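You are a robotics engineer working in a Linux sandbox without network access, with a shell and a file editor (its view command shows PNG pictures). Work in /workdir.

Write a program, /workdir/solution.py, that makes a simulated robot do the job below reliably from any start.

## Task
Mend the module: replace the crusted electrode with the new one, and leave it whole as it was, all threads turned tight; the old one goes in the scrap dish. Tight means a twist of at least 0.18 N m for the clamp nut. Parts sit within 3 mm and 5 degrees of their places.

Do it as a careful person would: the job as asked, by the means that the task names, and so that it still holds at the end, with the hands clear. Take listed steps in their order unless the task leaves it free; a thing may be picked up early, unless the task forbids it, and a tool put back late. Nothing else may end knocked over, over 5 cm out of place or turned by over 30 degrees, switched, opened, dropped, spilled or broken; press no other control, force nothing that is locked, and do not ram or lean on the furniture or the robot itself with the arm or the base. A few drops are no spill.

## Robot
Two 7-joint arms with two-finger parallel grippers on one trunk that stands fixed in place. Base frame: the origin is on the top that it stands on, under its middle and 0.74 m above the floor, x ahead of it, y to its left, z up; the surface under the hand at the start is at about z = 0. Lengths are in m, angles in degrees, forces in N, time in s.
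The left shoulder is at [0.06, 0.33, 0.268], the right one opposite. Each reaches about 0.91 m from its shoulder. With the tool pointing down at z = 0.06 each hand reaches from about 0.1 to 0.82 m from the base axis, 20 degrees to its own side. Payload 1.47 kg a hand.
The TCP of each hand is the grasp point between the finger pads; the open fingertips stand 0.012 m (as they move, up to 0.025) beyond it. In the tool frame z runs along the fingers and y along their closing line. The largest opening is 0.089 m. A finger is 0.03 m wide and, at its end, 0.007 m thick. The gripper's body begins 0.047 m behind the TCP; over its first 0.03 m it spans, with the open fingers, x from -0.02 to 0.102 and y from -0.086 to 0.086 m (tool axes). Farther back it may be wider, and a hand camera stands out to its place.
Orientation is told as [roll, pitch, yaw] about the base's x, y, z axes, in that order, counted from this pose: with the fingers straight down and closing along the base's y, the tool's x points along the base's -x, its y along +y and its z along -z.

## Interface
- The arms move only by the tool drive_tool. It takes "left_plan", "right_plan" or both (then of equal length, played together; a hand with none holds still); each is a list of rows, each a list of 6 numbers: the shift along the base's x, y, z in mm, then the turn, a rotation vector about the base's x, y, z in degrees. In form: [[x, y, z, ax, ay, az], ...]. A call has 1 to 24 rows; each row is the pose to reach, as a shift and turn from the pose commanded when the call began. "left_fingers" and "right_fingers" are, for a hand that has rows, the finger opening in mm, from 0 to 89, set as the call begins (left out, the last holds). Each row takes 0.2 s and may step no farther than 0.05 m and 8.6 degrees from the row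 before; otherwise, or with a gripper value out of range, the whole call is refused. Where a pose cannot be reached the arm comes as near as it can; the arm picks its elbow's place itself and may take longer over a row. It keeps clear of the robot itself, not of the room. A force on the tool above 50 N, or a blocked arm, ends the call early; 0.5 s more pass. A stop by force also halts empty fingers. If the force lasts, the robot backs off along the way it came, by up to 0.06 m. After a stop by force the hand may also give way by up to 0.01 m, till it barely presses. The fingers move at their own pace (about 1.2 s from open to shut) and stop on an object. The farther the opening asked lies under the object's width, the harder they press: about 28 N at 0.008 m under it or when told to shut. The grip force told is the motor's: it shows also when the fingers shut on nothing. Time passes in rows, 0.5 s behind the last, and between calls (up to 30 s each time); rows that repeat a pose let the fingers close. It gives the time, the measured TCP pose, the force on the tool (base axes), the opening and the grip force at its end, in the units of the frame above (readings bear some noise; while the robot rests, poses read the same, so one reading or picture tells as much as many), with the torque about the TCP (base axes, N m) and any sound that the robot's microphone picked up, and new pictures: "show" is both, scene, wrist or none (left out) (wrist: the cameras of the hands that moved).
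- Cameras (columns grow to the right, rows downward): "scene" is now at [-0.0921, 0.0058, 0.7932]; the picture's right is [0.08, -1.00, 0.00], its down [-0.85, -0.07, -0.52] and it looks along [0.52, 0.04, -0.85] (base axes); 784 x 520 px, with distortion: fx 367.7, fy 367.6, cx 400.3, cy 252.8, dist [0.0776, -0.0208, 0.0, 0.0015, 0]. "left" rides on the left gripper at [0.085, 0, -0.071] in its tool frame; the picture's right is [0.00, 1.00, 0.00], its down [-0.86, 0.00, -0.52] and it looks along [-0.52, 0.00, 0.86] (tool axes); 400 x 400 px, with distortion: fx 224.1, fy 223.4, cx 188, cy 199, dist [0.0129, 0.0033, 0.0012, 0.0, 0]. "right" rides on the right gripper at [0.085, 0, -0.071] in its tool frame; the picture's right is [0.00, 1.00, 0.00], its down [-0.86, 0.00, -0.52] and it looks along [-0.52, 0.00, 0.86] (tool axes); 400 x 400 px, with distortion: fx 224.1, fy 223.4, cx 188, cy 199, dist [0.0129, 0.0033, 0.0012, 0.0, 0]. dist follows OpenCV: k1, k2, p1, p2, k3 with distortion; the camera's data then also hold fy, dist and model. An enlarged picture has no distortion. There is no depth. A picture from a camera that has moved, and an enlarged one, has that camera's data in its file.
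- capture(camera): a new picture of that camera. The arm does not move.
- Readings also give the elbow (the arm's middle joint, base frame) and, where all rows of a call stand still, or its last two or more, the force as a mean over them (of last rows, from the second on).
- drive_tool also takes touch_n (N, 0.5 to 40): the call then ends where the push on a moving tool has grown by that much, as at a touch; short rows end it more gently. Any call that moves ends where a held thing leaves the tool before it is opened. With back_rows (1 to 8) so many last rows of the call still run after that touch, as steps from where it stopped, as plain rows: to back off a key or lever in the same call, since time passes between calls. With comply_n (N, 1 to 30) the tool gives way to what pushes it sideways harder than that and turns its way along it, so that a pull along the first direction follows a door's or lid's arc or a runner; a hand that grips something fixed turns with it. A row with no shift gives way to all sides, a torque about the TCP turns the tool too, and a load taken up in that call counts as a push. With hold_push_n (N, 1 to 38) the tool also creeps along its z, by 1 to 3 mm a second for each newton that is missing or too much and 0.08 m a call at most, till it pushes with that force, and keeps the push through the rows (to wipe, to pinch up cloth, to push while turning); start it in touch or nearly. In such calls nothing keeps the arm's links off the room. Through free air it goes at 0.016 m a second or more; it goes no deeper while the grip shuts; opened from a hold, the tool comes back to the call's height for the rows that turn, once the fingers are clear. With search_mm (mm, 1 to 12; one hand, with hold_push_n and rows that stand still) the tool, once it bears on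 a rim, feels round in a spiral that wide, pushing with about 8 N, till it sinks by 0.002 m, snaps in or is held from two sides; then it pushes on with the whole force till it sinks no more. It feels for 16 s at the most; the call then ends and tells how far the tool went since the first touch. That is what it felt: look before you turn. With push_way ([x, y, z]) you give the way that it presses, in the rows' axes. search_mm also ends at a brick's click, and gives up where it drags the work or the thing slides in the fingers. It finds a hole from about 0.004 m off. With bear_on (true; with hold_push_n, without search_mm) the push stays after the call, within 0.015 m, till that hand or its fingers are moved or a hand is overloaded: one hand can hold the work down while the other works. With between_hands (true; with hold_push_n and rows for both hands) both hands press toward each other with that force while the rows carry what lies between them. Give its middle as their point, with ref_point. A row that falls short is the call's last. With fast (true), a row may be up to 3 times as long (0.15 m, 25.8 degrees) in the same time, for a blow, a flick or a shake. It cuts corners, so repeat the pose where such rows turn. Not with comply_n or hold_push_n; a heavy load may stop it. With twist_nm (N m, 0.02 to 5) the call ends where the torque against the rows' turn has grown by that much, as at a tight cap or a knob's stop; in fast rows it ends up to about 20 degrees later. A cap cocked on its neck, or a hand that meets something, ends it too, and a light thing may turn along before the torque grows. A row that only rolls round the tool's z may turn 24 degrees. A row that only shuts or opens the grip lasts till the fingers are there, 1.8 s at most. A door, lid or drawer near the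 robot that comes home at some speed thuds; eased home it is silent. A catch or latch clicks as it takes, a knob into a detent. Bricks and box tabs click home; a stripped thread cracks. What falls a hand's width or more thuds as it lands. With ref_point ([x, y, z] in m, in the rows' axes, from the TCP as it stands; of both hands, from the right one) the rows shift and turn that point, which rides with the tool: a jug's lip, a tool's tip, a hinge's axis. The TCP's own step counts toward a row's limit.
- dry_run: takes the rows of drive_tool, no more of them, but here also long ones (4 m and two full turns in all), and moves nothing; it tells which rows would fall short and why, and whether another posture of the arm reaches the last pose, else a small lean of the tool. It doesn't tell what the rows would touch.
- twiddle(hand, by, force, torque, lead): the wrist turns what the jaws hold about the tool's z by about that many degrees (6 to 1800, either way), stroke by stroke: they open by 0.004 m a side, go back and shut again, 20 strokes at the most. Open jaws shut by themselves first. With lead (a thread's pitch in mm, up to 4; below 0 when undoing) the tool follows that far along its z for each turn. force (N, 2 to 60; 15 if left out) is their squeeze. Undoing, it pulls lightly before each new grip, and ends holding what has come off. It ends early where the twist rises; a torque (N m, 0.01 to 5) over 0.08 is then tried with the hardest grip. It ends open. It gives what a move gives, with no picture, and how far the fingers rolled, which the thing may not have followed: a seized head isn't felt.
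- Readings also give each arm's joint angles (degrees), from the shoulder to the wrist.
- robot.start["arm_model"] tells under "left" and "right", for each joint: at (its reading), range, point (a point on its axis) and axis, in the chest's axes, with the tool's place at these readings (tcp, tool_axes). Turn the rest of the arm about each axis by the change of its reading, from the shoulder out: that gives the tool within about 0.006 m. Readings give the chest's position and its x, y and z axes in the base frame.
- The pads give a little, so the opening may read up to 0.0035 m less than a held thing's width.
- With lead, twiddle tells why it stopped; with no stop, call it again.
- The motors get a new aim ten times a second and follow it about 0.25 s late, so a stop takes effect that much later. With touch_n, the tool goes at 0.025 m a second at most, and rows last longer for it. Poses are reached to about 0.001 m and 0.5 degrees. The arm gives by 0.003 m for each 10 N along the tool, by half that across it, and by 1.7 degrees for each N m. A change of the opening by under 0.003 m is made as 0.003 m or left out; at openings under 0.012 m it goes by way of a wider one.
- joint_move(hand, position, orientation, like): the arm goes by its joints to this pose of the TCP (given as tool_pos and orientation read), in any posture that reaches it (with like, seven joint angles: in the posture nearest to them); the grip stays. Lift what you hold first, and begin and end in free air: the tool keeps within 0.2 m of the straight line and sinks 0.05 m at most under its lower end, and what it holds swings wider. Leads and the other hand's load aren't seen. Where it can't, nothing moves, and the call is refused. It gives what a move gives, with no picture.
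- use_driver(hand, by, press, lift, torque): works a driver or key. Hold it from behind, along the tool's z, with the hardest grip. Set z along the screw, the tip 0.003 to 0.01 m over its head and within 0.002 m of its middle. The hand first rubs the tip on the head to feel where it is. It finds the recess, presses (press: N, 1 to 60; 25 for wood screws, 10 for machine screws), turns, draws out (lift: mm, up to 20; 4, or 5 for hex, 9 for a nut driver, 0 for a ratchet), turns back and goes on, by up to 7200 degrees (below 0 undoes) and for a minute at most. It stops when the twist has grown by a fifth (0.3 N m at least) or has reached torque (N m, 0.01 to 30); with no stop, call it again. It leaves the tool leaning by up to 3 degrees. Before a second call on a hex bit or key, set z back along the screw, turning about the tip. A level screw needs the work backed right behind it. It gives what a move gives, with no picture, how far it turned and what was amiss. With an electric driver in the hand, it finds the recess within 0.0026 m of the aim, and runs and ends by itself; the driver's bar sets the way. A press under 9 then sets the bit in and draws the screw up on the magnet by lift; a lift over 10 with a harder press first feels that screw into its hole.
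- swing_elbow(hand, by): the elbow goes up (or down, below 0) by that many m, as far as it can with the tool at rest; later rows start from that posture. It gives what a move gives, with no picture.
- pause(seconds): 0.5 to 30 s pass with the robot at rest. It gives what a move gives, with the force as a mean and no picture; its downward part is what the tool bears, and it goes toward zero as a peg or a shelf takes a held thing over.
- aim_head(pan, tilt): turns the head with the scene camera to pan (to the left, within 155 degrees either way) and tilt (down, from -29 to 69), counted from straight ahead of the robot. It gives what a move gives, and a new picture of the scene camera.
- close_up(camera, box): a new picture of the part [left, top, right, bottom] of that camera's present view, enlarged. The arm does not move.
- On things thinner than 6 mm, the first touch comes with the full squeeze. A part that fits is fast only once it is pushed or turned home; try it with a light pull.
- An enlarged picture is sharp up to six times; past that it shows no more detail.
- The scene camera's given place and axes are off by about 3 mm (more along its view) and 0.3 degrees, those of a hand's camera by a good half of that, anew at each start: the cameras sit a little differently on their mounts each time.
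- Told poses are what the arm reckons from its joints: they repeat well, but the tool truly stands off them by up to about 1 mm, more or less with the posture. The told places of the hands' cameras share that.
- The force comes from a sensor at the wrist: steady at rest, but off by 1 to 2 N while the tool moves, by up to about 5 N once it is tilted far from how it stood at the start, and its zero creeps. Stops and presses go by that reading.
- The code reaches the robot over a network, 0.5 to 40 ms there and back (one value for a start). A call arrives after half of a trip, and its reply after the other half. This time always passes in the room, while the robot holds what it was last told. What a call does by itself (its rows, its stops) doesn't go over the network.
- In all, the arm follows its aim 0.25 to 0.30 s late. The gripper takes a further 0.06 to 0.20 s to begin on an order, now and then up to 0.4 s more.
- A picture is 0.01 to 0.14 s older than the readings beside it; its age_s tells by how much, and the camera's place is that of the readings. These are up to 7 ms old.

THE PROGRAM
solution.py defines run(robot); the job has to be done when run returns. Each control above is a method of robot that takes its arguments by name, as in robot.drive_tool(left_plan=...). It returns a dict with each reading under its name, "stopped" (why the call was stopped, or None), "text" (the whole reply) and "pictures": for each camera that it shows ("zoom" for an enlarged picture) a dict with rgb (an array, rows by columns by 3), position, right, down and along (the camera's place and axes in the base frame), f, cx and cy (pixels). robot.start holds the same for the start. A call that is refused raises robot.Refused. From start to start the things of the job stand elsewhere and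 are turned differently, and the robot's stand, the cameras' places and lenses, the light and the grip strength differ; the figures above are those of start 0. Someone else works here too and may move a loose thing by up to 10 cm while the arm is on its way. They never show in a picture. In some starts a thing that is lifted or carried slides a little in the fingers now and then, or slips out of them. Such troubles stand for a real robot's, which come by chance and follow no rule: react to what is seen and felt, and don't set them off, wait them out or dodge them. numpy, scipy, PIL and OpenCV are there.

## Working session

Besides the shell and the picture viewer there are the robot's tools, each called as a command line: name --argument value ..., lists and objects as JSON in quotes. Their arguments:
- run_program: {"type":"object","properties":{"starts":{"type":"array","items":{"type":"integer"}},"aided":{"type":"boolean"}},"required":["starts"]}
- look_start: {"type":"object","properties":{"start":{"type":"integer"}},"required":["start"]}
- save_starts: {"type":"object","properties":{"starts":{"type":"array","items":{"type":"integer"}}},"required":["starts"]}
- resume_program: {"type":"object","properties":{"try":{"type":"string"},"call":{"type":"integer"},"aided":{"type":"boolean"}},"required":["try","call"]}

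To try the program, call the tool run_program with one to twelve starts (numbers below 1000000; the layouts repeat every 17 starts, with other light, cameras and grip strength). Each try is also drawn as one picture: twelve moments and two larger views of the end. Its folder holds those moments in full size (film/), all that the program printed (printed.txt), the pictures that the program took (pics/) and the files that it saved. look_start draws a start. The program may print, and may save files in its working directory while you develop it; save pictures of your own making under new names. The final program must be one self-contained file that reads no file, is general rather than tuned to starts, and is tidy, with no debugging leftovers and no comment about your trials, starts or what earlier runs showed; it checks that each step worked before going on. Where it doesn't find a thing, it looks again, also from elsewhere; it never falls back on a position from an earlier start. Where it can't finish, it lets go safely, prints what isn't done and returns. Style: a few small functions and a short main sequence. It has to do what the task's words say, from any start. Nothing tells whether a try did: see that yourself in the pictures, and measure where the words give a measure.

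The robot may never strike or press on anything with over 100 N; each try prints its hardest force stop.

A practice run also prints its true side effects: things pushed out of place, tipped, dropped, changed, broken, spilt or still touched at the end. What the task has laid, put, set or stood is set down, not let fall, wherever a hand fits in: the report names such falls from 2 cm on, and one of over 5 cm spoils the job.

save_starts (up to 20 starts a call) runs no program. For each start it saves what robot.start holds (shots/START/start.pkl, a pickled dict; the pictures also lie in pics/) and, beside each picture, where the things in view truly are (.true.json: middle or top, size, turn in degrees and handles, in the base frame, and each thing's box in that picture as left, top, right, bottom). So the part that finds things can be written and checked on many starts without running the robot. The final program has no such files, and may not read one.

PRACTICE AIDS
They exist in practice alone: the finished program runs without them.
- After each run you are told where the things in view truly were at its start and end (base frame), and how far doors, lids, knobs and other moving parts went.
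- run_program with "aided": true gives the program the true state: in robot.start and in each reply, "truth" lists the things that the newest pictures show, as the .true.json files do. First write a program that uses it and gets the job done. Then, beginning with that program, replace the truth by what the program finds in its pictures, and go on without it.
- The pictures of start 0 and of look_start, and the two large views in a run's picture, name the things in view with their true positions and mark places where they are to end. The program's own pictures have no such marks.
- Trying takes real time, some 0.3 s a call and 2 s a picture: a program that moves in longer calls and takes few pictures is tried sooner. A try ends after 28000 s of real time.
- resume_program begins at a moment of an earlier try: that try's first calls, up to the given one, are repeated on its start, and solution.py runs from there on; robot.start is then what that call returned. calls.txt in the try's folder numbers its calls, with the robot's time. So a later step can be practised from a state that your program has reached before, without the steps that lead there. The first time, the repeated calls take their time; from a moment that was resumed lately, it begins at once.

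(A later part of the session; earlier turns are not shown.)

```bash
cd /workdir && sed -n 310,600p src/e_job.py; cat dev/stage.py; cat dev/devlog.py
```

```text
    """Press lightly while circling and swaying, so that a held part finds its way in."""
    phase = np.arange(1, 25) * np.pi / 24
    circle = radius * np.sin(phase)[:, None] * np.c_[np.cos(6 * phase), np.sin(6 * phase)]
    arm.drive(np.c_[circle, np.zeros((24, 3)), 400 * radius * np.sin(4 * phase)], hold_push_n=4)


def feel_round(arm, radius):
    arm.drive(np.zeros((3, 6)), hold_push_n=5, search_mm=1000 * radius)


def hook_on(arm, place):
    """Bring one end of the cover down over the module's plate first, then level it."""
    goal, tilted = (pose @ np.linalg.inv(arm.hold) for pose in (place, place @ at(0.0012, pitch=1.5)))
    if not arm.move(at(z=0.014) @ tilted, 0.005, touch_n=4):
        arm.move(at(z=-0.003) @ tilted, 0.002, touch_n=3)
    sway = np.outer(0.0015 * np.sin(np.arange(1, 13) * np.pi / 6), place[:3, 1])
    arm.drive(np.c_[sway, np.zeros((12, 3))], hold_push_n=4)
    arm.shift(difference(tilted, goal) * [1, 1, 0, 1, 1, 1], 0.0005, 0.2, hold_push_n=4)


def press_home(arm):
    """Push the held cover down, harder and harder, until it snaps in."""
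    steps = 0
    while "snap" not in arm.heard and push(arm) < 40 and steps < 20:
        arm.lift(-0.002, 0.001)
        steps += 1
    log("pressed", steps, arm.read("contact_force"), arm.heard)  # DEV
    arm.lift(0.002 * steps, 0.004)
    if "snap" not in arm.heard:
        raise Setback("the cover does not snap in")


def is_down(arm, place):
    """Whether the held part has come down to a place; it may have slid in the fingers on the way."""
    def height():
        return (arm.pose @ arm.hold - place)[2, 3]

    if height() > 0.002:
        see_hold(arm)
    log("is_down", arm.load.name, change(place, arm.pose @ arm.hold), arm.read("contact_force"))  # DEV
    return height() < 0.002


def insert(bench, arm, part, entry):
    """Put the held part into the module; it begins to go in at `entry` over where it comes to rest."""
    turns = range(0, 360, 30) if part.round else (0, 180) if part is bench.new else (0,)
    goals = [bench.module.pose @ part.seat @ at(yaw=yaw) @ np.linalg.inv(arm.hold) for yaw in turns]
    place = best_pose(bench, arm, goals, [bench.module])[0] @ arm.hold
    carry(bench, arm, place @ np.linalg.inv(arm.hold))
    see_hold(arm)
    goal = place @ np.linalg.inv(arm.hold)
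    if part is bench.cover:
        lower_to(arm, at(z=0.03) @ goal)
        hook_on(arm, place)
    else:
        lower_to(arm, at(z=entry + 0.008) @ goal)
        arm.settle(at(z=entry + 0.006) @ goal)
        arm.move(at(z=-0.005) @ goal, 0.002, touch_n=3)
    remedies = [(rock, 0.0012), (rock, 0.002), (rock, 0.0028)]
    remedies.insert(0 if part in (bench.new, bench.bar) else 3, (feel_round, 0.003))
    while not is_down(arm, place):
        if not remedies:
            raise Setback(f"the {part.name} does not go in")
        remedy, radius = remedies.pop(0)
        remedy(arm, radius)
    if part is bench.cover:
        press_home(arm)
    part.seated = True
    let_go(arm, place)


# ---------------------------------------------------------------- the nuts

AJAR, SOFT, HARD = 0.0356, 0.006, 0.018  # the fingers' opening between strokes; squeezes under a nut's width


def stroke_start(bench, nut, yaw):
    return grips(nut, at(*bench.pose_of(nut)[:3, 3], yaw))[0]


def straddle(bench, arm, nut, sense):
    """Bring the open fingers round a nut, the wrist's axis on its stud, ready to turn it.

    `sense` is 1 for undoing and -1 for doing up. Gives the yaw at which a stroke begins, and its angle.
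    """
    arm.fingers(AJAR + 0.022)
    look_at_module(bench)
    yaws = stroke_range(bench, arm, stroke_start(bench, nut, 0))[::sense]
    if np.ptp(yaws) < 50:
        raise Setback("there is no room to turn the nut")
    nut.pose, above = bench.pose_of(nut), at(z=0.024) @ stroke_start(bench, nut, yaws[1])
    travel(bench, arm, hover(arm, above))
    lower_to(arm, above)
    views = [arm.look()]
    arm.spin(yaws[0] - yaws[1])
    seen, shares, _ = fit(views + [arm.look()], nut.marks[:1], nut.pose, ON_BENCH + [0, 0, 0.003, 0, 0, 0])
    log("straddle", np.round(yaws), shares.round(2), change(nut.pose, seen))  # DEV
    if shares.mean() < LIKELY:
        raise lose(nut, "is not on its stud")
    bench.module.pose = at(*(seen - nut.pose)[:2, 3]) @ bench.module.pose
    nut.seat[2, 3] = np.clip(seen[2, 3], NUT_DOWN, NUT_FREE)
    arm.fingers(AJAR)
    lower_to(arm, stroke_start(bench, nut, yaws[0]))
    arm.settle(stroke_start(bench, nut, yaws[0]))
    return yaws[0], yaws[2] - yaws[0]


def turn_nut(arm, nut, stroke, squeeze, **options):
    """Grip a nut and turn it through a stroke, following its thread; gives the angle that it went."""
    def height_after(angle):
        return np.clip(nut.seat[2, 3] + PITCH * angle / 360, NUT_DOWN, NUT_FREE)

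    close_on(arm, nut, squeeze)
    yaw = yaw_of(arm.pose)
    stopped = arm.spin(stroke, 0 if "hold_push_n" in options else height_after(stroke) - nut.seat[2, 3], **options)
    angle = stroke / 2 + wrap(yaw_of(arm.pose) - yaw - stroke / 2)
    nut.seat[2, 3] = height_after(angle)
    log("stroke", round(angle), "%.1f" % (1000 * (nut.seat[2, 3] - NUT_DOWN)), arm.read("contact_force"), twist(arm), stopped and stopped[:40])  # DEV
    return angle, stopped


def wind_back(bench, arm, nut, yaw, stroke):
    """Let go of a nut and return to the beginning of the stroke."""
    arm.fingers(AJAR)
    arm.spin(-stroke / 2 - wrap(yaw_of(arm.pose) - yaw - stroke / 2))
    if not matches(arm.pose, stroke_start(bench, nut, yaw), 0.0009, 5):
        arm.settle(stroke_start(bench, nut, yaw))


def unscrew(bench, arm, nut):
    """Turn a nut off its stud, stroke by stroke, and lift it."""
    yaw, stroke = straddle(bench, arm, nut, 1)
    for count in range(int(3600 / stroke)):
        at_top = nut.seat[2, 3] >= NUT_FREE
        turn_nut(arm, nut, stroke, HARD if at_top or not count else SOFT)
        if at_top:
            start = arm.pose
            if not arm.lift(0.004, 0.001, touch_n=2.5):
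                nut.pose = arm.pose @ np.linalg.inv(grips(nut)[0])
                return pick_up(arm, nut)
            log("tug", count, arm.read("contact_force"))  # DEV
            arm.move(start)
        wind_back(bench, arm, nut, yaw, stroke)
    raise Setback("the nut does not come off")


def twist(arm):
    return arm.read("wrist_torque")[2]


def tighten(arm, nut):
    """Turn a nut that seems to be down a little at a time; True once it is tight."""
    rest = twist(arm)
    close_on(arm, nut, HARD)
    for _ in range(25):
        arm.spin(-2)
        if twist(arm) - rest > TIGHT:
            log("tight", _, twist(arm), rest, arm.read("contact_force"))  # DEV
            return True
    return False


def screw_down(bench, arm, nut):
    """Turn a nut that sits on its stud down to the bar, and tighten it."""
    yaw, stroke = straddle(bench, arm, nut, -1)
    turned, expected, balks = 0, 360 * (nut.seat[2, 3] - NUT_DOWN) / PITCH, 0
    while turned < expected + 1100 and balks < 3:
        angle, stopped = turn_nut(arm, nut, stroke, SOFT, twist_nm=0.1, **({"hold_push_n": 3} if turned < 300 else {}))
        turned, balks = turned - angle, balks + 1 if angle > -30 else 0
        wind_back(bench, arm, nut, yaw, stroke)
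        if stopped and turned > expected - 700:
            log("down", turned, expected)  # DEV
            if tighten(arm, nut):
                nut.seat[2, 3] = NUT_DOWN
                arm.fingers(AJAR)
                return rise(arm)
            wind_back(bench, arm, nut, yaw, stroke)
    raise lose(nut, "does not run down its thread")


# ---------------------------------------------------------------- the job

def take_off(bench, part):
    if part.seated:
        relay(bench, part, bench.worker)


def scrap(bench, part):
    """Stand a part in the scrap dish."""
    if is_scrapped(bench):
        return
    arm = dish_arm(bench)
    make_handy(bench, arm, part)
    take(bench, arm, part)
    carry(bench, arm, over_dish(bench, arm, arm.hold))
    if not locate(bench, arm, bench.dish, 0.3):
        raise lose(bench.dish, "is not where it was")
    set_down(bench, arm, over_dish(bench, arm, arm.hold) @ arm.hold)
    if not is_scrapped(bench):
        raise lose(part, "is not in the dish")


def put_on(bench, part, entry):
    if not part.seated:
        make_handy(bench, bench.worker, part)
        look_at_module(bench)
        take(bench, bench.worker, part)
        insert(bench, bench.worker, part, entry)
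    confirm(bench, part, look_at_module(bench))


def fasten(bench, nut):
    put_on(bench, nut, 0.005)
    screw_down(bench, bench.worker, nut)


def withdraw(bench):
    for arm in bench.arms:
        travel(bench, arm, arm.home)


def regroup(bench):
    """Get the hands empty and clear; find what has been lost, and stand it on the bench."""
    for arm in bench.arms:
        if arm.load:
            park(bench, arm, bench.worker)
        elif arm.is_low:
            back_off(arm)
    for part in bench.parts:
        if part.lost and not (part is bench.old and is_scrapped(bench)):
            recover(bench, part)
            if part.seat is not None:
                relay(bench, part, bench.worker)
        part.lost = False


def attempt(bench, step, *arguments):
    """Do a step; after a setback, regroup and try it again."""
    for tries_left in range(11, -1, -1):
        try:
            regroup(bench)
            return step(bench, *arguments)
        except Setback as setback:
            log("SETBACK", setback)  # DEV
            if not tries_left:
                raise


def give_up(bench):
    """Put down what is held, right where it is, and draw the hands back."""
    for arm in bench.arms:
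        with suppress(Setback):
            if arm.load:
                arm.lift(-0.3, 0.005, touch_n=3)
                arm.load = None
            back_off(arm)
    with suppress(Setback):
        withdraw(bench)


def run(robot):
    bench = Bench(robot)
    watch(bench)  # DEV
    steps = [("find the parts", survey),
             ("measure the module", calibrate),
             ("take the cover off", take_off, bench.cover),
             *(("take a nut off", take_off, nut) for nut in bench.nuts),
             ("take the bar off", take_off, bench.bar),
             ("find the crusted electrode", find_direction),
             ("scrap the crusted electrode", scrap, bench.old),
             ("fit the new electrode", put_on, bench.new, 0.022),
             ("put the bar on", put_on, bench.bar, 0.023),
             *(("screw a nut tight", fasten, nut) for nut in bench.nuts),
             ("put the cover on", put_on, bench.cover, 0.008),
             ("draw the hands back", withdraw)]
    for done, (name, *step) in enumerate(steps):
        log("==", name)  # DEV
        try:
            attempt(bench, *step)
        except Setback as setback:
            give_up(bench)
            print(f"Stopped because {setback}. Not done:", ", ".join(step[0] for step in steps[done:]))
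            return

# ---- practice only: staged drops and a torque audit
_S=dict(rng=None,due=None,left=3)
_pick,_drive,_follow,_put=pick_up,Arm.drive,Arm.follow,put_on
def pick_up(arm,part):
    if _S['rng'] is None: _S['rng']=np.random.default_rng(int(abs(arm.robot.start['pictures']['scene']['position'][0])*1e7)+SEED)
    r=_S['rng']; _pick(arm,part)
    _S['due']=int(r.choice([r.integers(1,12),r.integers(1,45)])) if _S['left'] and r.random()<.27 and not _S.get('cool') else None
    _S['cool']=max(0,_S.get('cool',0)-1)
def follow(self,poses):
    _S['on']=True
    try: return _follow(self,poses)
    finally: _S['on']=False
def drive(self,rows,**o):
    if _S.get('on') and self.load and _S['due'] is not None:
        if _S['due']>len(rows): _S['due']-=len(rows)
        else:
            k,_S['due']=_S['due'],None; _S['left']-=1; _S['cool']=1
            _drive(self,rows[:k],**o); g=self.read('finger_gap'); part,self.load=self.load,None
            _drive(self,np.zeros(6),**{self.side+'_fingers':1000*g+8}); self.load=part
            print('drop',part.name,(self.pose@self.hold)[:3,3].round(3))
            _drive(self,np.zeros(6),**{self.side+'_fingers':max(0,1000*g-12)})
            raise Setback('the staged drop hung')
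    return _drive(self,rows,**o)
Arm.follow,Arm.drive=follow,drive
def put_on(bench,part,entry):
    if AUDIT and part is bench.cover and not _S.get('audited'):
        _S['audited']=True; arm=bench.worker
        for nut in bench.nuts:
            straddle(bench,arm,nut,1); rest=twist(arm); close_on(arm,nut,HARD); T=[]
            for k in range(12): arm.spin(2); T.append(round(float(twist(arm)-rest),2))
            log('audit',T); print('audit',min(T)); arm.fingers(AJAR); rise(arm); screw_down(bench,arm,nut)
    return _put(bench,part,entry)
_B=[]
def watch(b):
    _B.append(b); np.set_printoptions(suppress=True,linewidth=200); 
    try: np.set_printoptions(legacy='1.25')
    except Exception: pass
def log(*a):
    t=_B[0].readings.get('time',0) if _B else 0
    with open('log.txt','a') as f: print('%6.1f'%t,*a,file=f)
    if a[0] in ('SETBACK',): print('%6.1f'%t,*a)
def change(a,b):
    d=difference(a,b); return '(%.1f %.1f %.1f | %.1f %.1f %.1f)'%tuple(d*np.repeat([1000,1],3))
def held(arm):
    return 'knob %s'%np.round(1000*apply(arm.hold,arm.load.knob.mean(0)),1)
_N={'module':'electrode module','cover':'electrode cover','nut':'clamp nut','bar':'clamp bar','dish':'scrap dish'}
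def _truths(part):
    T=_B[0].readings.get('truth') or []
    return [t for t in (T['things'] if isinstance(T,dict) else T) if t['name']==_N.get(part.name,part.name) and 'centre' in t]
def against_truth(part,pose):
    T=_truths(part)
    if not T: return ''
    k=apply(pose,part.corners); c=(k.min(0)+k.max(0))/2
    t=min(T,key=lambda t:np.linalg.norm(np.array(t['centre'][:2])-c[:2]))
    return 'truth err %.1f %.1f yaw %.1f z %.3f/%.3f tilt %s/%.0f'%(*(1000*(c[:2]-t['centre'][:2])),wrap(yaw_of(pose)-t['yaw'],180),t['centre'][2],c[2],t['tilt'],tilt_of(pose))
def after_slip(arm,part,reply):
    log('slip',part.name,'at',part.pose[:3,3].round(3),reply['stopped'])
def show_verdicts(part,verdicts,views):
    log('inspect',part.name,[{k:t[k] for k in ('centre','yaw','tilt')} for t in _truths(part)])
    for s,p in sorted(verdicts,key=lambda v:-v[0])[:5]: log('    %.2f'%s,p[:3,3].round(3),'tilt %.0f'%tilt_of(p),against_truth(part,p))
```

```bash
cd /workdir && for s in 561 574; do echo "=== $s"; grep -v -E "stroke|settle" runs/029_start$s/log.txt | cut -c1-210 | head -90; done
```

```text
=== 561
   0.0 == find the parts
  12.9 sweep module ['0.83 0.476 -0.040', '0.83 0.476 -0.040']
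  12.9 sweep dish ['1.00 0.226 -0.077', '1.00 0.226 -0.077', '0.51 0.225 -0.065', '0.51 0.225 -0.065']
  12.9 sweep new electrode ['0.85 0.731 0.095', '0.85 0.731 0.095', '0.79 0.726 0.092', '0.79 0.726 0.092', '0.77 0.730 0.095', '0.77 0.730 0.095']
  12.9 worker left [[-1.0, 0.0, 0.26], [-0.04, -1.0, 0.78], [0.44, -0.9, 1.07], [0.85, -0.53, 1.27], [1.0, -0.0, 1.27]]
  12.9 == measure the module
  42.1 calibrate [0.85 0.64 0.93 0.74] (-0.6 -1.7 -0.6 | -0.2 -0.1 -0.0) truth err 0.3 -0.5 yaw 0.3 z 0.061/0.026 tilt 0/0
  42.1 == take the cover off
  48.5 locate module 0.9 (0.2 0.1 0.0 | -0.0 -0.0 -0.0) truth err 0.6 -0.4 yaw 0.3 z 0.061/0.026 tilt 0/0
  48.5 take cover left lean 0 tilt 0
  51.1 locate module 0.9 (-0.1 0.0 -0.0 | -0.0 0.0 0.0) truth err 0.5 -0.4 yaw 0.3 z 0.061/0.025 tilt 0/0
  58.2 gap cover 0.014 28.3 [0.3 0.9 0. ]
  58.2 hold cover 0.54 (0.5 -0.3 0.0 | 0.0 -0.0 -0.0) knob [ 0.5  0.  17.3]
  60.3   sound pop
  60.3 lifted [-0.1  0.2 -2. ]
  60.3 carry cover 26 up to 0.263, ends 0.016 over
  72.6 set_down cover True (0.1 0.3 0.3 | -0.3 0.0 -0.2) [0.44 0.15 0.  ] 0
  76.6 == take a nut off
  80.4 locate module 0.88 (-0.2 0.4 0.0 | 0.0 0.0 0.1) truth err 0.2 0.0 yaw 0.4 z 0.061/0.026 tilt 0/0
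  86.7 straddle [  4. 134. 264.] [1. 1.] (-0.3 0.1 0.6 | 0.0 -0.0 -0.4)
  90.9 gap nut 0.0272 27.9 [ 0.3 -0.5  0.2]
  99.5 gap nut 0.028 15.6 [-0.1  0.  -0.3]
 108.4 gap nut 0.0276 16.5 [-0.3 -0.2  0. ]
 117.4 gap nut 0.0272 16.1 [-0.1  0.4 -0.3]
 126.3 gap nut 0.028 16.5 [-0.2 -0.3 -0.4]
 135.5 gap nut 0.0276 15.9 [ 0.  -0.4  0.1]
 144.9 gap nut 0.0272 16.8 [-0.2 -0.4 -0.2]
 153.5 gap nut 0.0276 16.2 [-0.1  0.3 -0.4]
 161.8 gap nut 0.0276 28.5 [ 0.1 -0.9  0. ]
 166.4 hold nut 0.69 (-0.6 0.2 0.0 | 0.0 -0.0 5.7) knob [-0.   0.  17.7]
 168.4 lifted [ 0.2 -0.1 -0.5]
 168.4 carry nut 21 up to 0.164, ends 0.014 over
 179.2 set_down nut True (0.1 -0.5 -0.2 | -0.0 -0.3 0.4) [ 0.36 -0.17  0.  ] 0
 184.1 == take a nut off
 186.4 locate module 0.8 (0.6 -0.4 -0.0 | -0.0 -0.0 0.1) truth err 0.5 -0.2 yaw 0.5 z 0.061/0.026 tilt 0/0
 196.3 straddle [ 12. 142. 272.] [1.   0.92] (-0.6 0.1 0.4 | 0.0 -0.0 -0.2)
 202.8 gap nut 0.0276 28.3 [-0.2  0.1 -0.4]
 212.0 gap nut 0.0276 16.3 [ 0.4 -0.3 -0.5]
 220.7 gap nut 0.0268 16.4 [ 1.1 -0.1 -0.4]
 231.2 gap nut 0.0276 16.1 [ 0.1  0.4 -0.3]
 239.8 gap nut 0.0276 16.4 [0.4 0.1 0. ]
 248.7 gap nut 0.0272 16.2 [ 0.4  0.2 -0.2]
 257.7 gap nut 0.0276 16.0 [ 0.2  0.2 -0.4]
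 267.1 gap nut 0.028 16.6 [0.5 0.4 2. ]
 276.0 gap nut 0.0272 27.4 [-0.7  2.1  0.2]
 280.6 hold nut 0.68 (-1.0 0.1 -0.0 | -0.0 0.0 7.0) knob [ 0.   0.  17.7]
 282.6 lifted [ 0.3  0.3 -0.8]
 282.6 carry nut 18 up to 0.165, ends 0.014 over
 293.1 set_down nut True (0.4 -1.1 0.0 | -0.0 -0.3 0.3) [0.64 0.05 0.  ] 0
 298.1 == take the bar off
 303.8 locate module 0.92 (0.4 -0.1 -0.0 | -0.0 0.0 -0.1) truth err 0.3 -0.2 yaw 0.3 z 0.061/0.025 tilt 0/0
 303.8 take bar left lean 0 tilt 0
 307.0 locate module 0.92 (0.1 0.0 -0.0 | 0.0 0.0 -0.0) truth err 0.4 -0.2 yaw 0.3 z 0.061/0.025 tilt 0/0
 314.1 gap bar 0.02 28.2 [ 0.5  0.  -0.3]
 314.1 hold bar 0.81 (0.2 -0.3 0.0 | 0.0 0.0 -0.0) knob [ 0.5 -0.  20.4]
 315.7 slip bar at [ 0.478 -0.039  0.12 ] stopped in row 6 (left hand): the held thing left the tool; the commanded pose is now the measured one
 315.7 SETBACK the bar slipped out of the fingers
 328.1 inspect bar [{'centre': [0.477, -0.039, 0.105], 'yaw': 167.0, 'tilt': 0}]
 328.1     0.67 [ 0.477 -0.039  0.099] tilt 0 truth err 0.4 -0.2 yaw 0.1 z 0.105/0.105 tilt 0/0
 328.1     0.55 [ 0.477 -0.039  0.099] tilt 2 truth err 0.4 -0.1 yaw 0.1 z 0.105/0.105 tilt 0/2
 328.1     0.55 [ 0.477 -0.039  0.099] tilt 2 truth err 0.4 -0.1 yaw 0.1 z 0.105/0.105 tilt 0/2
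 328.1     0.55 [ 0.477 -0.039  0.099] tilt 2 truth err 0.4 -0.1 yaw 0.1 z 0.105/0.105 tilt 0/2
 328.1     0.53 [ 0.477 -0.039  0.098] tilt 2 truth err 0.4 -0.1 yaw 0.2 z 0.105/0.104 tilt 0/2
 364.4 locate module 0.82 (-0.4 0.0 -0.0 | -0.0 -0.0 -0.3) truth err -0.0 -0.2 yaw 0.1 z 0.061/0.025 tilt 0/0
 364.4 take bar left lean 0 tilt 0
 367.8 locate module 0.82 (0.2 -0.1 -0.0 | -0.0 0.0 -0.0) truth err 0.1 -0.3 yaw 0.1 z 0.061/0.025 tilt 0/0
 372.3 gap bar 0.02 28.0 [ 0.2  0.2 -0.1]
 372.3 hold bar 0.76 (0.3 -0.1 0.0 | 0.0 0.0 -0.1) knob [-0.3 -0.  19.6]
 374.4 lifted [ 0.4  0.6 -1.5]
 374.4 carry bar 34 up to 0.167, ends 0.016 over
 387.4 set_down bar True (0.5 -0.6 0.0 | 0.1 -0.0 0.1) [0.24 0.07 0.  ] 0
 392.6 == find the crusted electrode
 394.7 locate module 0.3 (0.5 0.1 -0.0 | 0.0 -0.0 0.2) truth err 0.7 -0.2 yaw 0.3 z 0.061/0.025 tilt 0/0
 394.7    sighted 0.93 (-0.3 0.2 -0.0 | 0.0 0.0 -179.8) truth err -0.1 -0.1 yaw 0.3 z 0.061/0.025 tilt 0/0
 394.7 direction [0.3  0.93]
 394.7 confirm crusted electrode 0.92 (0.2 0.0 0.0 | 0.0 -0.0 0.1)
 394.7 == scrap the crusted electrode
 399.6 locate dish 1.0 (0.1 3.8 0.0 | -0.0 -0.0 0.1) truth err -0.1 0.4 yaw 0.2 z 0.013/0.011 tilt 0/0
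 399.6 red in dish 0.0
 401.4 locate module 0.9 (0.5 -0.3 -0.0 | 0.0 -0.0 -0.1) truth err 0.4 -0.3 yaw 0.2 z 0.061/0.025 tilt 0/0
 401.4 take crusted electrode left lean 0 tilt 0
 405.6 locate module 0.92 (-0.0 0.2 -0.0 | 0.0 0.0 0.1) truth err 0.4 -0.2 yaw 0.4 z 0.061/0.025 tilt 0/0
 412.5 gap crusted electrode 0.026 27.9 [0.2 0.8 0.7]
 412.5 hold crusted electrode 0.39 (-0.3 -0.7 -0.0 | 0.0 0.0 -1.8) knob [-0.1 -0.  14.1]
 414.6 lifted [ 0.4  0.7 -0.5]
 414.6 carry crusted electrode 37 up to 0.166, ends 0.020 over
 424.1 locate dish 0.71 (-1.3 -1.4 0.0 | -0.0 0.0 0.1) truth err -1.4 -1.0 yaw 0.4 z 0.013/0.011 tilt 0/0
 424.1 carry crusted electrode 4 up to 0.074, ends 0.012 over
 429.1 set_down crusted electrode True (-0.1 -0.4 -0.3 | 0.0 -0.0 -0.1) [ 0.225 -0.075  0.004] 0
 436.6 locate dish 1.0 (1.5 1.0 0.0 | 0.0 0.0 -0.1) truth err 0.2 0.0 yaw 0.3 z 0.013/0.011 tilt 0/0
=== 574
   0.0 == find the parts
  13.1 sweep module ['0.86 0.536 0.059', '0.86 0.536 0.059', '0.74 0.533 0.063', '0.74 0.533 0.063']
  13.1 sweep dish ['1.00 0.280 0.159', '1.00 0.280 0.159', '0.98 0.284 0.162', '0.98 0.284 0.162', '0.92 0.289 0.161', '0.92 0.289 0.161']
  13.1 sweep new electrode ['0.80 0.855 0.131', '0.80 0.855 0.131', '0.76 0.855 0.130', '0.76 0.855 0.130', '0.71 0.850 0.138', '0.71 0.850 0.138']
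  13.1 worker left [[-1.0, 0.0, 0.26], [-0.11, -0.99, 0.67], [0.84, -0.55, 1.22], [1.0, -0.01, 1.26]]
  13.1 == measure the module
  42.0 calibrate [0.68 0.68 0.76 0.73] (0.8 -0.2 1.6 | -0.1 0.0 0.0) truth err -0.3 0.2 yaw -0.2 z 0.061/0.026 tilt 0/0
  42.0 == take the cover off
  48.6 locate module 0.89 (0.2 0.2 -0.0 | -0.0 0.0 -0.0) truth err -0.1 0.4 yaw -0.2 z 0.061/0.025 tilt 0/0
  48.6 take cover left lean 0 tilt 0
  51.1 locate module 0.91 (-0.1 -0.1 -0.0 | -0.0 0.0 -0.0) truth err -0.2 0.3 yaw -0.2 z 0.061/0.025 tilt 0/0
  55.4 gap cover 0.0141 28.0 [-0.1 -0.2  0.5]
  55.4 hold cover 0.49 (0.3 -0.2 0.0 | -0.0 0.0 0.4) knob [-0.3 -0.  16.8]
  57.4   sound pop
  57.4 lifted [-0.3  0.  -2.1]
  57.4 carry cover 40 up to 0.262, ends 0.016 over
  64.1 slip cover at [0.548 0.103 0.143] None
  64.1 SETBACK the cover slipped out of the fingers
  64.1 travel left [6.71, 6.74, 2.4, 1.17, 1.3, 1.45] 6 1.17 4
  72.2 inspect cover [{'centre': [0.544, 0.337, 0.028], 'yaw': 126.0, 'tilt': 90}]
  72.2     0.60 [0.559 0.174 0.028] tilt 90 truth err 4.8 -207.8 yaw 24.5 z 0.028/0.028 tilt 90/90
  72.2     0.50 [0.56  0.174 0.029] tilt 90 truth err 6.3 -208.1 yaw -45.0 z 0.028/0.029 tilt 90/90
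  72.2     0.44 [0.609 0.04  0.045] tilt 0 truth err 65.0 -296.6 yaw 41.8 z 0.028/0.100 tilt 90/0
  72.2     0.44 [0.609 0.04  0.045] tilt 0 truth err 65.0 -296.6 yaw 41.8 z 0.028/0.100 tilt 90/0
  72.2     0.38 [0.535 0.056 0.045] tilt 0 truth err -9.0 -281.0 yaw 41.3 z 0.028/0.100 tilt 90/0
 104.0 locate cover 0.14 (1.5 3.6 -0.0 | 0.0 -0.0 0.4) truth err 6.7 -204.3 yaw 27.6 z 0.028/0.028 tilt 90/90
 104.0    sighted 0.62 (-59.3 128.3 -0.0 | -0.0 0.0 138.5) truth err -7.6 -7.4 yaw -48.7 z 0.028/0.028 tilt 90/90
 110.0 locate cover 0.76 (0.1 1.2 -0.0 | -0.0 0.0 0.5) truth err -7.7 -5.8 yaw 79.5 z 0.028/0.028 tilt 90/90
 110.0 take cover left lean 30 tilt 90
 120.8 locate cover 0.33 (0.0 0.7 0.0 | -0.0 0.0 -0.3) truth err -7.5 -5.3 yaw 43.0 z 0.028/0.028 tilt 90/90
 120.8 SETBACK the cover has moved
 137.9 inspect cover [{'centre': [0.544, 0.337, 0.028], 'yaw': 126.0, 'tilt': 90}]
 137.9     0.68 [0.5   0.304 0.028] tilt 90 truth err -7.4 -5.4 yaw -8.0 z 0.028/0.028 tilt 90/90
 137.9     0.61 [0.5   0.304 0.026] tilt 90 truth err -7.1 -5.3 yaw 3.3 z 0.028/0.026 tilt 90/90
 137.9     0.42 [0.662 0.425 0.036] tilt 96 truth err 81.4 60.4 yaw -4.7 z 0.028/0.031 tilt 90/96
 137.9     0.39 [0.662 0.424 0.028] tilt 90 truth err 81.2 60.0 yaw 1.7 z 0.028/0.028 tilt 90/90
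 173.9 locate cover 0.78 (-0.4 -0.2 -0.0 | -0.0 0.0 0.1) truth err -7.8 -5.6 yaw -5.5 z 0.028/0.028 tilt 90/90
 173.9 take cover left lean 30 tilt 90
 184.0 locate cover 0.38 (0.5 0.3 -0.0 | -0.0 0.0 0.0) truth err -7.3 -5.3 yaw -4.8 z 0.028/0.028 tilt 90/90
 184.0 SETBACK the cover has moved
 201.1 inspect cover [{'centre': [0.544, 0.337, 0.028], 'yaw': 126.0, 'tilt': 90}]
 201.1     0.60 [0.5   0.304 0.028] tilt 90 truth err -7.4 -5.4 yaw -1.8 z 0.028/0.028 tilt 90/90
 201.1     0.60 [0.5   0.304 0.026] tilt 90 truth err -7.1 -5.3 yaw 85.4 z 0.028/0.026 tilt 90/90
 201.1     0.42 [0.662 0.425 0.035] tilt 96 truth err 81.4 60.5 yaw -3.0 z 0.028/0.030 tilt 90/96
 201.1     0.37 [0.662 0.424 0.028] tilt 90 truth err 81.2 60.0 yaw 4.2 z 0.028/0.028 tilt 90/90
 234.7 locate cover 0.68 (-0.3 -0.2 -0.0 | 0.0 0.0 0.2) truth err -7.8 -5.5 yaw -2.8 z 0.028/0.028 tilt 90/90
 234.7 take cover left lean 30 tilt 90
 244.0 locate cover 0.35 (0.4 0.1 0.0 | -0.0 0.0 -0.0) truth err -7.5 -5.4 yaw -2.3 z 0.028/0.028 tilt 90/90
 244.0 SETBACK the cover has moved
 261.0 inspect cover [{'centre': [0.544, 0.337, 0.028], 'yaw': 126.0, 'tilt': 90}]
 261.0     0.70 [0.5   0.304 0.028] tilt 90 truth err -7.5 -5.4 yaw -3.8 z 0.028/0.028 tilt 90/90
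 261.0     0.60 [0.5   0.304 0.026] tilt 90 truth err -7.2 -5.2 yaw 52.7 z 0.028/0.026 tilt 90/90
 261.0     0.43 [0.662 0.425 0.035] tilt 96 truth err 81.4 60.4 yaw -2.4 z 0.028/0.031 tilt 90/96
 261.0     0.41 [0.661 0.425 0.028] tilt 90 truth err 80.7 60.6 yaw 1.1 z 0.028/0.028 tilt 90/90
 297.0 locate cover 0.77 (-0.4 -0.2 -0.0 | 0.0 0.0 -0.0) truth err -7.9 -5.6 yaw -4.6 z 0.028/0.028 tilt 90/90
 297.0 take cover left lean 30 tilt 90
 306.8 locate cover 0.57 (0.7 0.1 -0.0 | -0.0 0.0 0.1) truth err -7.2 -5.5 yaw -3.8 z 0.028/0.028 tilt 90/90
 316.6 gap cover 0.05 27.7 [-1.3 -0.2  1.9]
 316.6 SETBACK the fingers missed the cover
 330.8 inspect cover [{'centre': [0.545, 0.337, 0.028], 'yaw': 127.0, 'tilt': 90}]
 330.8     0.64 [0.501 0.304 0.026] tilt 90 truth err -7.4 -5.4 yaw 12.4 z 0.028/0.026 tilt 90/90
 330.8     0.63 [0.5   0.304 0.028] tilt 90 truth err -7.7 -5.5 yaw -7.5 z 0.028/0.028 tilt 90/90
 330.8     0.43 [0.663 0.425 0.035] tilt 95 truth err 80.9 60.6 yaw -3.4 z 0.028/0.030 tilt 90/95
 330.8     0.39 [0.662 0.425 0.028] tilt 90 truth err 80.5 60.5 yaw 1.3 z 0.028/0.028 tilt 90/90
 360.3 locate cover 0.42 (-0.9 -0.5 0.0 | 0.0 -0.0 0.2) truth err -8.4 -5.7 yaw 12.6 z 0.028/0.026 tilt 90/90
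 360.3 SETBACK the cover is not where it was
 374.3 inspect cover [{'centre': [0.545, 0.337, 0.028], 'yaw': 127.0, 'tilt': 90}]
 374.3     0.63 [0.501 0.304 0.026] tilt 90 truth err -7.3 -5.4 yaw 71.6 z 0.028/0.026 tilt 90/90
 374.3     0.62 [0.501 0.304 0.028] tilt 90 truth err -7.5 -5.6 yaw -1.8 z 0.028/0.028 tilt 90/90
 374.3     0.45 [0.663 0.425 0.035] tilt 96 truth err 81.1 60.4 yaw -2.1 z 0.028/0.031 tilt 90/96
 374.3     0.40 [0.663 0.424 0.028] tilt 90 truth err 80.9 60.0 yaw 1.6 z 0.028/0.028 tilt 90/90
 404.5 locate cover 0.41 (-0.9 -0.6 0.0 | -0.0 -0.0 -0.0) truth err -8.2 -6.0 yaw 71.6 z 0.028/0.026 tilt 90/90
 404.5 SETBACK the cover is not where it was
 418.6 inspect cover [{'centre': [0.545, 0.337, 0.028], 'yaw': 127.0, 'tilt': 90}]
 418.6     0.65 [0.501 0.304 0.028] tilt 90 truth err -7.6 -5.3 yaw -5.1 z 0.028/0.028 tilt 90/90
 418.6     0.62 [0.501 0.304 0.026] tilt 90 truth err -7.3 -5.2 yaw -60.2 z 0.028/0.026 tilt 90/90
 418.6     0.42 [0.663 0.425 0.035] tilt 96 truth err 81.2 60.5 yaw -7.2 z 0.028/0.031 tilt 90/96
 418.6     0.38 [0.662 0.426 0.028] tilt 90 truth err 80.4 60.8 yaw 1.1 z 0.028/0.028 tilt 90/90
 447.2 locate cover 0.32 (0.1 0.7 -0.0 | 0.0 0.0 -0.1) truth err -7.4 -4.7 yaw -9.7 z 0.028/0.028 tilt 90/90
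 447.2 SETBACK the cover is not where it was
 461.4 inspect cover [{'centre': [0.545, 0.337, 0.028], 'yaw': 127.0, 'tilt': 90}]
 461.4     0.61 [0.501 0.304 0.026] tilt 90 truth err -7.5 -5.3 yaw -17.1 z 0.028/0.026 tilt 90/90
 461.4     0.60 [0.5   0.304 0.028] tilt 90 truth err -7.7 -5.5 yaw -8.7 z 0.028/0.028 tilt 90/90
 461.4     0.43 [0.663 0.425 0.034] tilt 95 truth err 81.0 60.6 yaw -2.1 z 0.028/0.030 tilt 90/95
 461.4     0.40 [0.662 0.426 0.028] tilt 90 truth err 80.4 60.7 yaw 2.4 z 0.028/0.028 tilt 90/90
 493.8 locate cover 0.42 (-0.7 -0.9 0.0 | 0.0 0.0 0.3) truth err -8.4 -6.0 yaw -16.8 z 0.028/0.026 tilt 90/90
 493.8 SETBACK the cover is not where it was
 508.4 inspect cover [{'centre': [0.545, 0.337, 0.028], 'yaw': 127.0, 'tilt': 90}]
 508.4     0.63 [0.501 0.304 0.026] tilt 90 truth err -7.4 -5.2 yaw 35.0 z 0.028/0.026 tilt 90/90
 508.4     0.61 [0.5   0.304 0.028] tilt 90 truth err -7.6 -5.4 yaw -5.1 z 0.028/0.028 tilt 90/90
```

```bash
cd /workdir && for s in 561 562; do echo "=== $s"; awk '/slip/{f=1} f' runs/029_start$s/log.txt | grep -v -E "stroke|settle|gap nut|locate module|travel" | cut -c1-170 | awk -v s=$s 's==562 || /slip cover/{g=1} g' | head -48; done
```

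```text
=== 561
1002.6 slip cover at [0.465 0.089 0.016] None
1002.6 SETBACK the cover slipped out of the fingers
1017.8 inspect cover [{'centre': [0.464, 0.089, 0.055], 'yaw': 176.0, 'tilt': 0}]
1017.8     0.64 [ 0.464  0.088 -0.   ] tilt 0 truth err 0.5 -1.0 yaw 0.2 z 0.055/0.055 tilt 0/0
1017.8     0.64 [ 0.464  0.088 -0.   ] tilt 0 truth err 0.5 -1.0 yaw 0.2 z 0.055/0.055 tilt 0/0
1017.8     0.63 [ 0.464  0.088 -0.001] tilt 0 truth err 0.4 -0.9 yaw 0.2 z 0.055/0.054 tilt 0/0
1017.8     0.63 [ 0.464  0.088 -0.001] tilt 0 truth err 0.4 -0.9 yaw 0.2 z 0.055/0.054 tilt 0/0
1017.8     0.27 [ 0.481 -0.044  0.045] tilt 0 truth err 16.6 -132.5 yaw -8.6 z 0.055/0.100 tilt 0/0
1048.9 locate cover 0.61 (0.3 -0.1 -0.0 | -0.0 -0.0 -0.2) truth err 0.8 -1.1 yaw -0.0 z 0.055/0.055 tilt 0/0
1048.9 take cover left lean 0 tilt 0
1055.1 locate cover 0.56 (-0.1 -0.3 -0.0 | 0.0 -0.0 0.1) truth err 0.7 -1.5 yaw 0.0 z 0.055/0.055 tilt 0/0
1062.9 gap cover 0.05 28.3 [ 0.2 -0.5  0.1]
1062.9 SETBACK the fingers missed the cover
1079.8 inspect cover [{'centre': [0.464, 0.088, 0.055], 'yaw': 176.0, 'tilt': 0}]
1079.8     0.64 [ 0.464  0.088 -0.   ] tilt 0 truth err 0.5 -0.0 yaw 0.1 z 0.055/0.055 tilt 0/0
1079.8     0.64 [ 0.464  0.088 -0.   ] tilt 0 truth err 0.5 -0.0 yaw 0.1 z 0.055/0.055 tilt 0/0
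1079.8     0.63 [ 0.464  0.088 -0.001] tilt 0 truth err 0.4 0.0 yaw 0.1 z 0.055/0.054 tilt 0/0
1079.8     0.63 [ 0.464  0.088 -0.001] tilt 0 truth err 0.4 0.0 yaw 0.1 z 0.055/0.054 tilt 0/0
1079.8     0.28 [ 0.48  -0.043  0.045] tilt 0 truth err 16.4 -131.2 yaw -8.5 z 0.055/0.100 tilt 0/0
1110.9 locate cover 0.57 (0.0 -0.0 -0.0 | -0.0 -0.0 -0.1) truth err 0.5 -0.0 yaw -0.0 z 0.055/0.055 tilt 0/0
1110.9 take cover left lean 0 tilt 0
1116.6 locate cover 0.55 (0.0 -0.3 -0.0 | 0.0 -0.0 0.0) truth err 0.5 -0.4 yaw -0.0 z 0.055/0.055 tilt 0/0
1123.9 gap cover 0.05 27.8 [-0.4 -0.4 -0.1]
1123.9 SETBACK the fingers missed the cover
1141.1 inspect cover [{'centre': [0.464, 0.088, 0.055], 'yaw': 176.0, 'tilt': 0}]
1141.1     0.60 [ 0.464  0.088 -0.001] tilt 0 truth err 0.5 0.2 yaw 0.1 z 0.055/0.054 tilt 0/0
1141.1     0.60 [ 0.464  0.088 -0.001] tilt 0 truth err 0.5 0.2 yaw 0.1 z 0.055/0.054 tilt 0/0
1141.1     0.59 [ 0.465  0.088 -0.   ] tilt 0 truth err 0.6 0.1 yaw 0.1 z 0.055/0.055 tilt 0/0
1141.1     0.59 [ 0.465  0.088 -0.   ] tilt 0 truth err 0.6 0.1 yaw 0.1 z 0.055/0.055 tilt 0/0
1141.1     0.27 [ 0.48  -0.043  0.045] tilt 0 truth err 15.8 -131.1 yaw -8.6 z 0.055/0.100 tilt 0/0
1172.2 locate cover 0.49 (-0.3 -0.7 -0.0 | -0.0 -0.0 -0.2) truth err 0.2 -0.5 yaw -0.0 z 0.055/0.054 tilt 0/0
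1172.2 take cover left lean 0 tilt 0
1177.6 locate cover 0.46 (0.1 -0.2 0.0 | 0.0 0.0 0.2) truth err 0.4 -0.7 yaw 0.1 z 0.055/0.054 tilt 0/0
1186.6 gap cover 0.05 27.3 [-0.7 -0.2 -0.5]
1186.6 SETBACK the fingers missed the cover
1204.0 inspect cover [{'centre': [0.464, 0.088, 0.055], 'yaw': 176.0, 'tilt': 0}]
1204.0     0.69 [ 0.464  0.088 -0.   ] tilt 0 truth err 0.3 -0.1 yaw 0.0 z 0.055/0.055 tilt 0/0
1204.0     0.69 [ 0.464  0.088 -0.   ] tilt 0 truth err 0.3 -0.1 yaw 0.0 z 0.055/0.055 tilt 0/0
1204.0     0.63 [ 0.464  0.088 -0.001] tilt 0 truth err 0.2 -0.0 yaw -0.0 z 0.055/0.054 tilt 0/0
1204.0     0.63 [ 0.464  0.088 -0.001] tilt 0 truth err 0.2 -0.0 yaw -0.0 z 0.055/0.054 tilt 0/0
1204.0     0.30 [ 0.481 -0.043  0.045] tilt 0 truth err 16.5 -131.4 yaw -8.6 z 0.055/0.100 tilt 0/0
1235.1 locate cover 0.56 (0.3 -0.1 -0.0 | -0.0 -0.0 -0.1) truth err 0.7 -0.2 yaw -0.1 z 0.055/0.055 tilt 0/0
1235.1 take cover left lean 0 tilt 0
1240.6 locate cover 0.56 (-0.3 -0.5 -0.0 | 0.0 -0.0 0.1) truth err 0.4 -0.7 yaw -0.0 z 0.055/0.055 tilt 0/0
1249.7 gap cover 0.05 27.8 [-0.8 -0.1  0.6]
1249.7 SETBACK the fingers missed the cover
1266.8 inspect cover [{'centre': [0.464, 0.088, 0.055], 'yaw': 176.0, 'tilt': 0}]
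1266.8     0.64 [ 0.464  0.088 -0.001] tilt 0 truth err 0.3 -0.1 yaw 0.0 z 0.055/0.054 tilt 0/0
=== 562
 375.5 slip crusted electrode at [ 0.61  -0.173  0.118] None
 375.5 SETBACK the crusted electrode slipped out of the fingers
 380.9 locate dish 1.0 (0.4 0.2 0.0 | -0.0 -0.0 0.1) truth err 0.8 -0.5 yaw 0.3 z 0.013/0.011 tilt 0/0
 380.9 red in dish 0.0
 394.4 inspect crusted electrode [{'centre': [0.616, -0.179, 0.082], 'yaw': 110.0, 'tilt': 64}]
 394.4     0.50 [ 0.601 -0.347  0.081] tilt 171 truth err -11.0 -169.0 yaw -63.3 z 0.082/0.058 tilt 64/171
 394.4     0.50 [ 0.601 -0.347  0.081] tilt 171 truth err -11.0 -169.0 yaw -63.3 z 0.082/0.058 tilt 64/171
 394.4     0.29 [ 0.608 -0.176  0.059] tilt 15 truth err -2.2 2.5 yaw -5.9 z 0.082/0.081 tilt 64/15
 394.4     0.29 [ 0.619 -0.17   0.141] tilt 173 truth err 3.6 6.4 yaw 86.6 z 0.082/0.119 tilt 64/173
 394.4     0.29 [ 0.619 -0.17   0.141] tilt 173 truth err 3.6 6.4 yaw 86.6 z 0.082/0.119 tilt 64/173
 424.9 locate crusted electrode 0.57 (-0.7 2.8 -0.0 | -0.0 0.0 -2.9) truth err -11.7 -166.4 yaw -66.2 z 0.082/0.058 tilt 64/171
 424.9 take crusted electrode right lean 23 tilt 171
 431.6 locate crusted electrode 0.48 (0.9 0.6 0.0 | -0.0 0.0 -2.2) truth err -10.9 -165.9 yaw -68.4 z 0.082/0.058 tilt 64/171
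 437.9 gap crusted electrode 0.022 27.9 [-0.1 -0.6  0.5]
 437.9 hold crusted electrode 0.15 (-0.8 6.0 -0.3 | 2.0 0.5 4.9) knob [ 0.5  0.  10.7]
 439.1 lifted [-0.3 -0.6 -0.7]
 439.1 carry crusted electrode 34 up to 0.100, ends 0.018 over
 451.4 set_down crusted electrode True (0.1 0.0 7.6 | -0.2 0.1 -0.2) [ 0.468 -0.537  0.013] 90
 459.8 locate dish 0.98 (-0.2 2.8 0.0 | -0.0 0.0 -0.0) truth err 0.6 2.3 yaw 0.3 z 0.013/0.011 tilt 0/0
 459.8 red in dish 0.0
 465.0 locate crusted electrode 0.27 (4.5 5.7 -0.0 | 0.0 -0.0 1.4) truth err -158.0 -370.3 yaw -58.6 z 0.082/0.013 tilt 64/90
 465.0 SETBACK the crusted electrode is not where it was
 470.5 locate dish 0.98 (0.1 -1.0 -0.0 | -0.0 0.0 0.3) truth err 0.7 1.3 yaw 0.6 z 0.013/0.011 tilt 0/0
 470.5 red in dish 0.0
 481.9 inspect crusted electrode [{'centre': [0.616, -0.179, 0.082], 'yaw': 110.0, 'tilt': 64}]
 481.9     0.59 [ 0.47  -0.53   0.013] tilt 90 truth err -159.1 -370.0 yaw 34.7 z 0.082/0.013 tilt 64/90
 481.9     0.59 [ 0.47  -0.53   0.013] tilt 90 truth err -159.1 -370.0 yaw -22.3 z 0.082/0.013 tilt 64/90
 481.9     0.58 [ 0.421 -0.6    0.013] tilt 90 truth err -182.1 -402.5 yaw 30.1 z 0.082/0.013 tilt 64/90
 481.9     0.52 [ 0.42  -0.6    0.013] tilt 89 truth err -182.3 -402.2 yaw 74.2 z 0.082/0.013 tilt 64/89
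 481.9     0.51 [ 0.47  -0.53   0.015] tilt 92 truth err -159.0 -370.0 yaw 56.8 z 0.082/0.014 tilt 64/92
 497.6 locate crusted electrode 0.3 (3.0 -1.6 -0.0 | -0.0 -0.0 -4.2) truth err -157.5 -370.7 yaw 26.1 z 0.082/0.013 tilt 64/90
 497.6 SETBACK the crusted electrode is not where it was
 502.8 locate dish 1.0 (-0.2 -0.0 -0.0 | -0.0 0.0 -0.2) truth err 0.5 1.3 yaw 0.4 z 0.013/0.011 tilt 0/0
 502.8 red in dish 0.0
 515.0 inspect crusted electrode [{'centre': [0.616, -0.179, 0.082], 'yaw': 110.0, 'tilt': 64}]
 515.0     0.65 [ 0.419 -0.599  0.013] tilt 90 truth err -182.5 -401.9 yaw 35.2 z 0.082/0.013 tilt 64/90
 515.0     0.63 [ 0.473 -0.532  0.013] tilt 90 truth err -157.9 -370.8 yaw 33.0 z 0.082/0.013 tilt 64/90
 515.0     0.62 [ 0.417 -0.597  0.013] tilt 90 truth err -183.7 -400.9 yaw 20.8 z 0.082/0.013 tilt 64/90
 515.0     0.58 [ 0.469 -0.53   0.013] tilt 90 truth err -159.6 -369.9 yaw 28.3 z 0.082/0.013 tilt 64/90
 515.0     0.54 [ 0.474 -0.533  0.016] tilt 94 truth err -157.4 -371.3 yaw 22.9 z 0.082/0.014 tilt 64/94
 533.0 locate crusted electrode 0.51 (-1.4 1.3 -0.0 | -0.0 -0.0 -3.3) truth err -182.9 -401.5 yaw 31.7 z 0.082/0.013 tilt 64/90
 533.0 take crusted electrode right lean 45 tilt 90
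 541.0 locate crusted electrode 0.47 (-2.1 0.7 0.0 | 0.0 -0.0 -2.8) truth err -184.2 -401.6 yaw 17.5 z 0.082/0.013 tilt 64/90
 548.6 gap crusted electrode 0.022 28.0 [-0.4 -1.  -0.3]
 548.6 hold crusted electrode 0.31 (-0.4 2.7 -0.4 | -0.3 0.0 0.4) knob [ 0.5  0.  22.6]
 549.9 lifted [-0.4 -0.7 -0.7]
 549.9 carry crusted electrode 30 up to 0.071, ends 0.017 over
 560.5 set_down crusted electrode True (0.2 -0.5 -0.6 | -0.4 0.2 0.1) [ 0.42 -0.55  0.  ] 0
```

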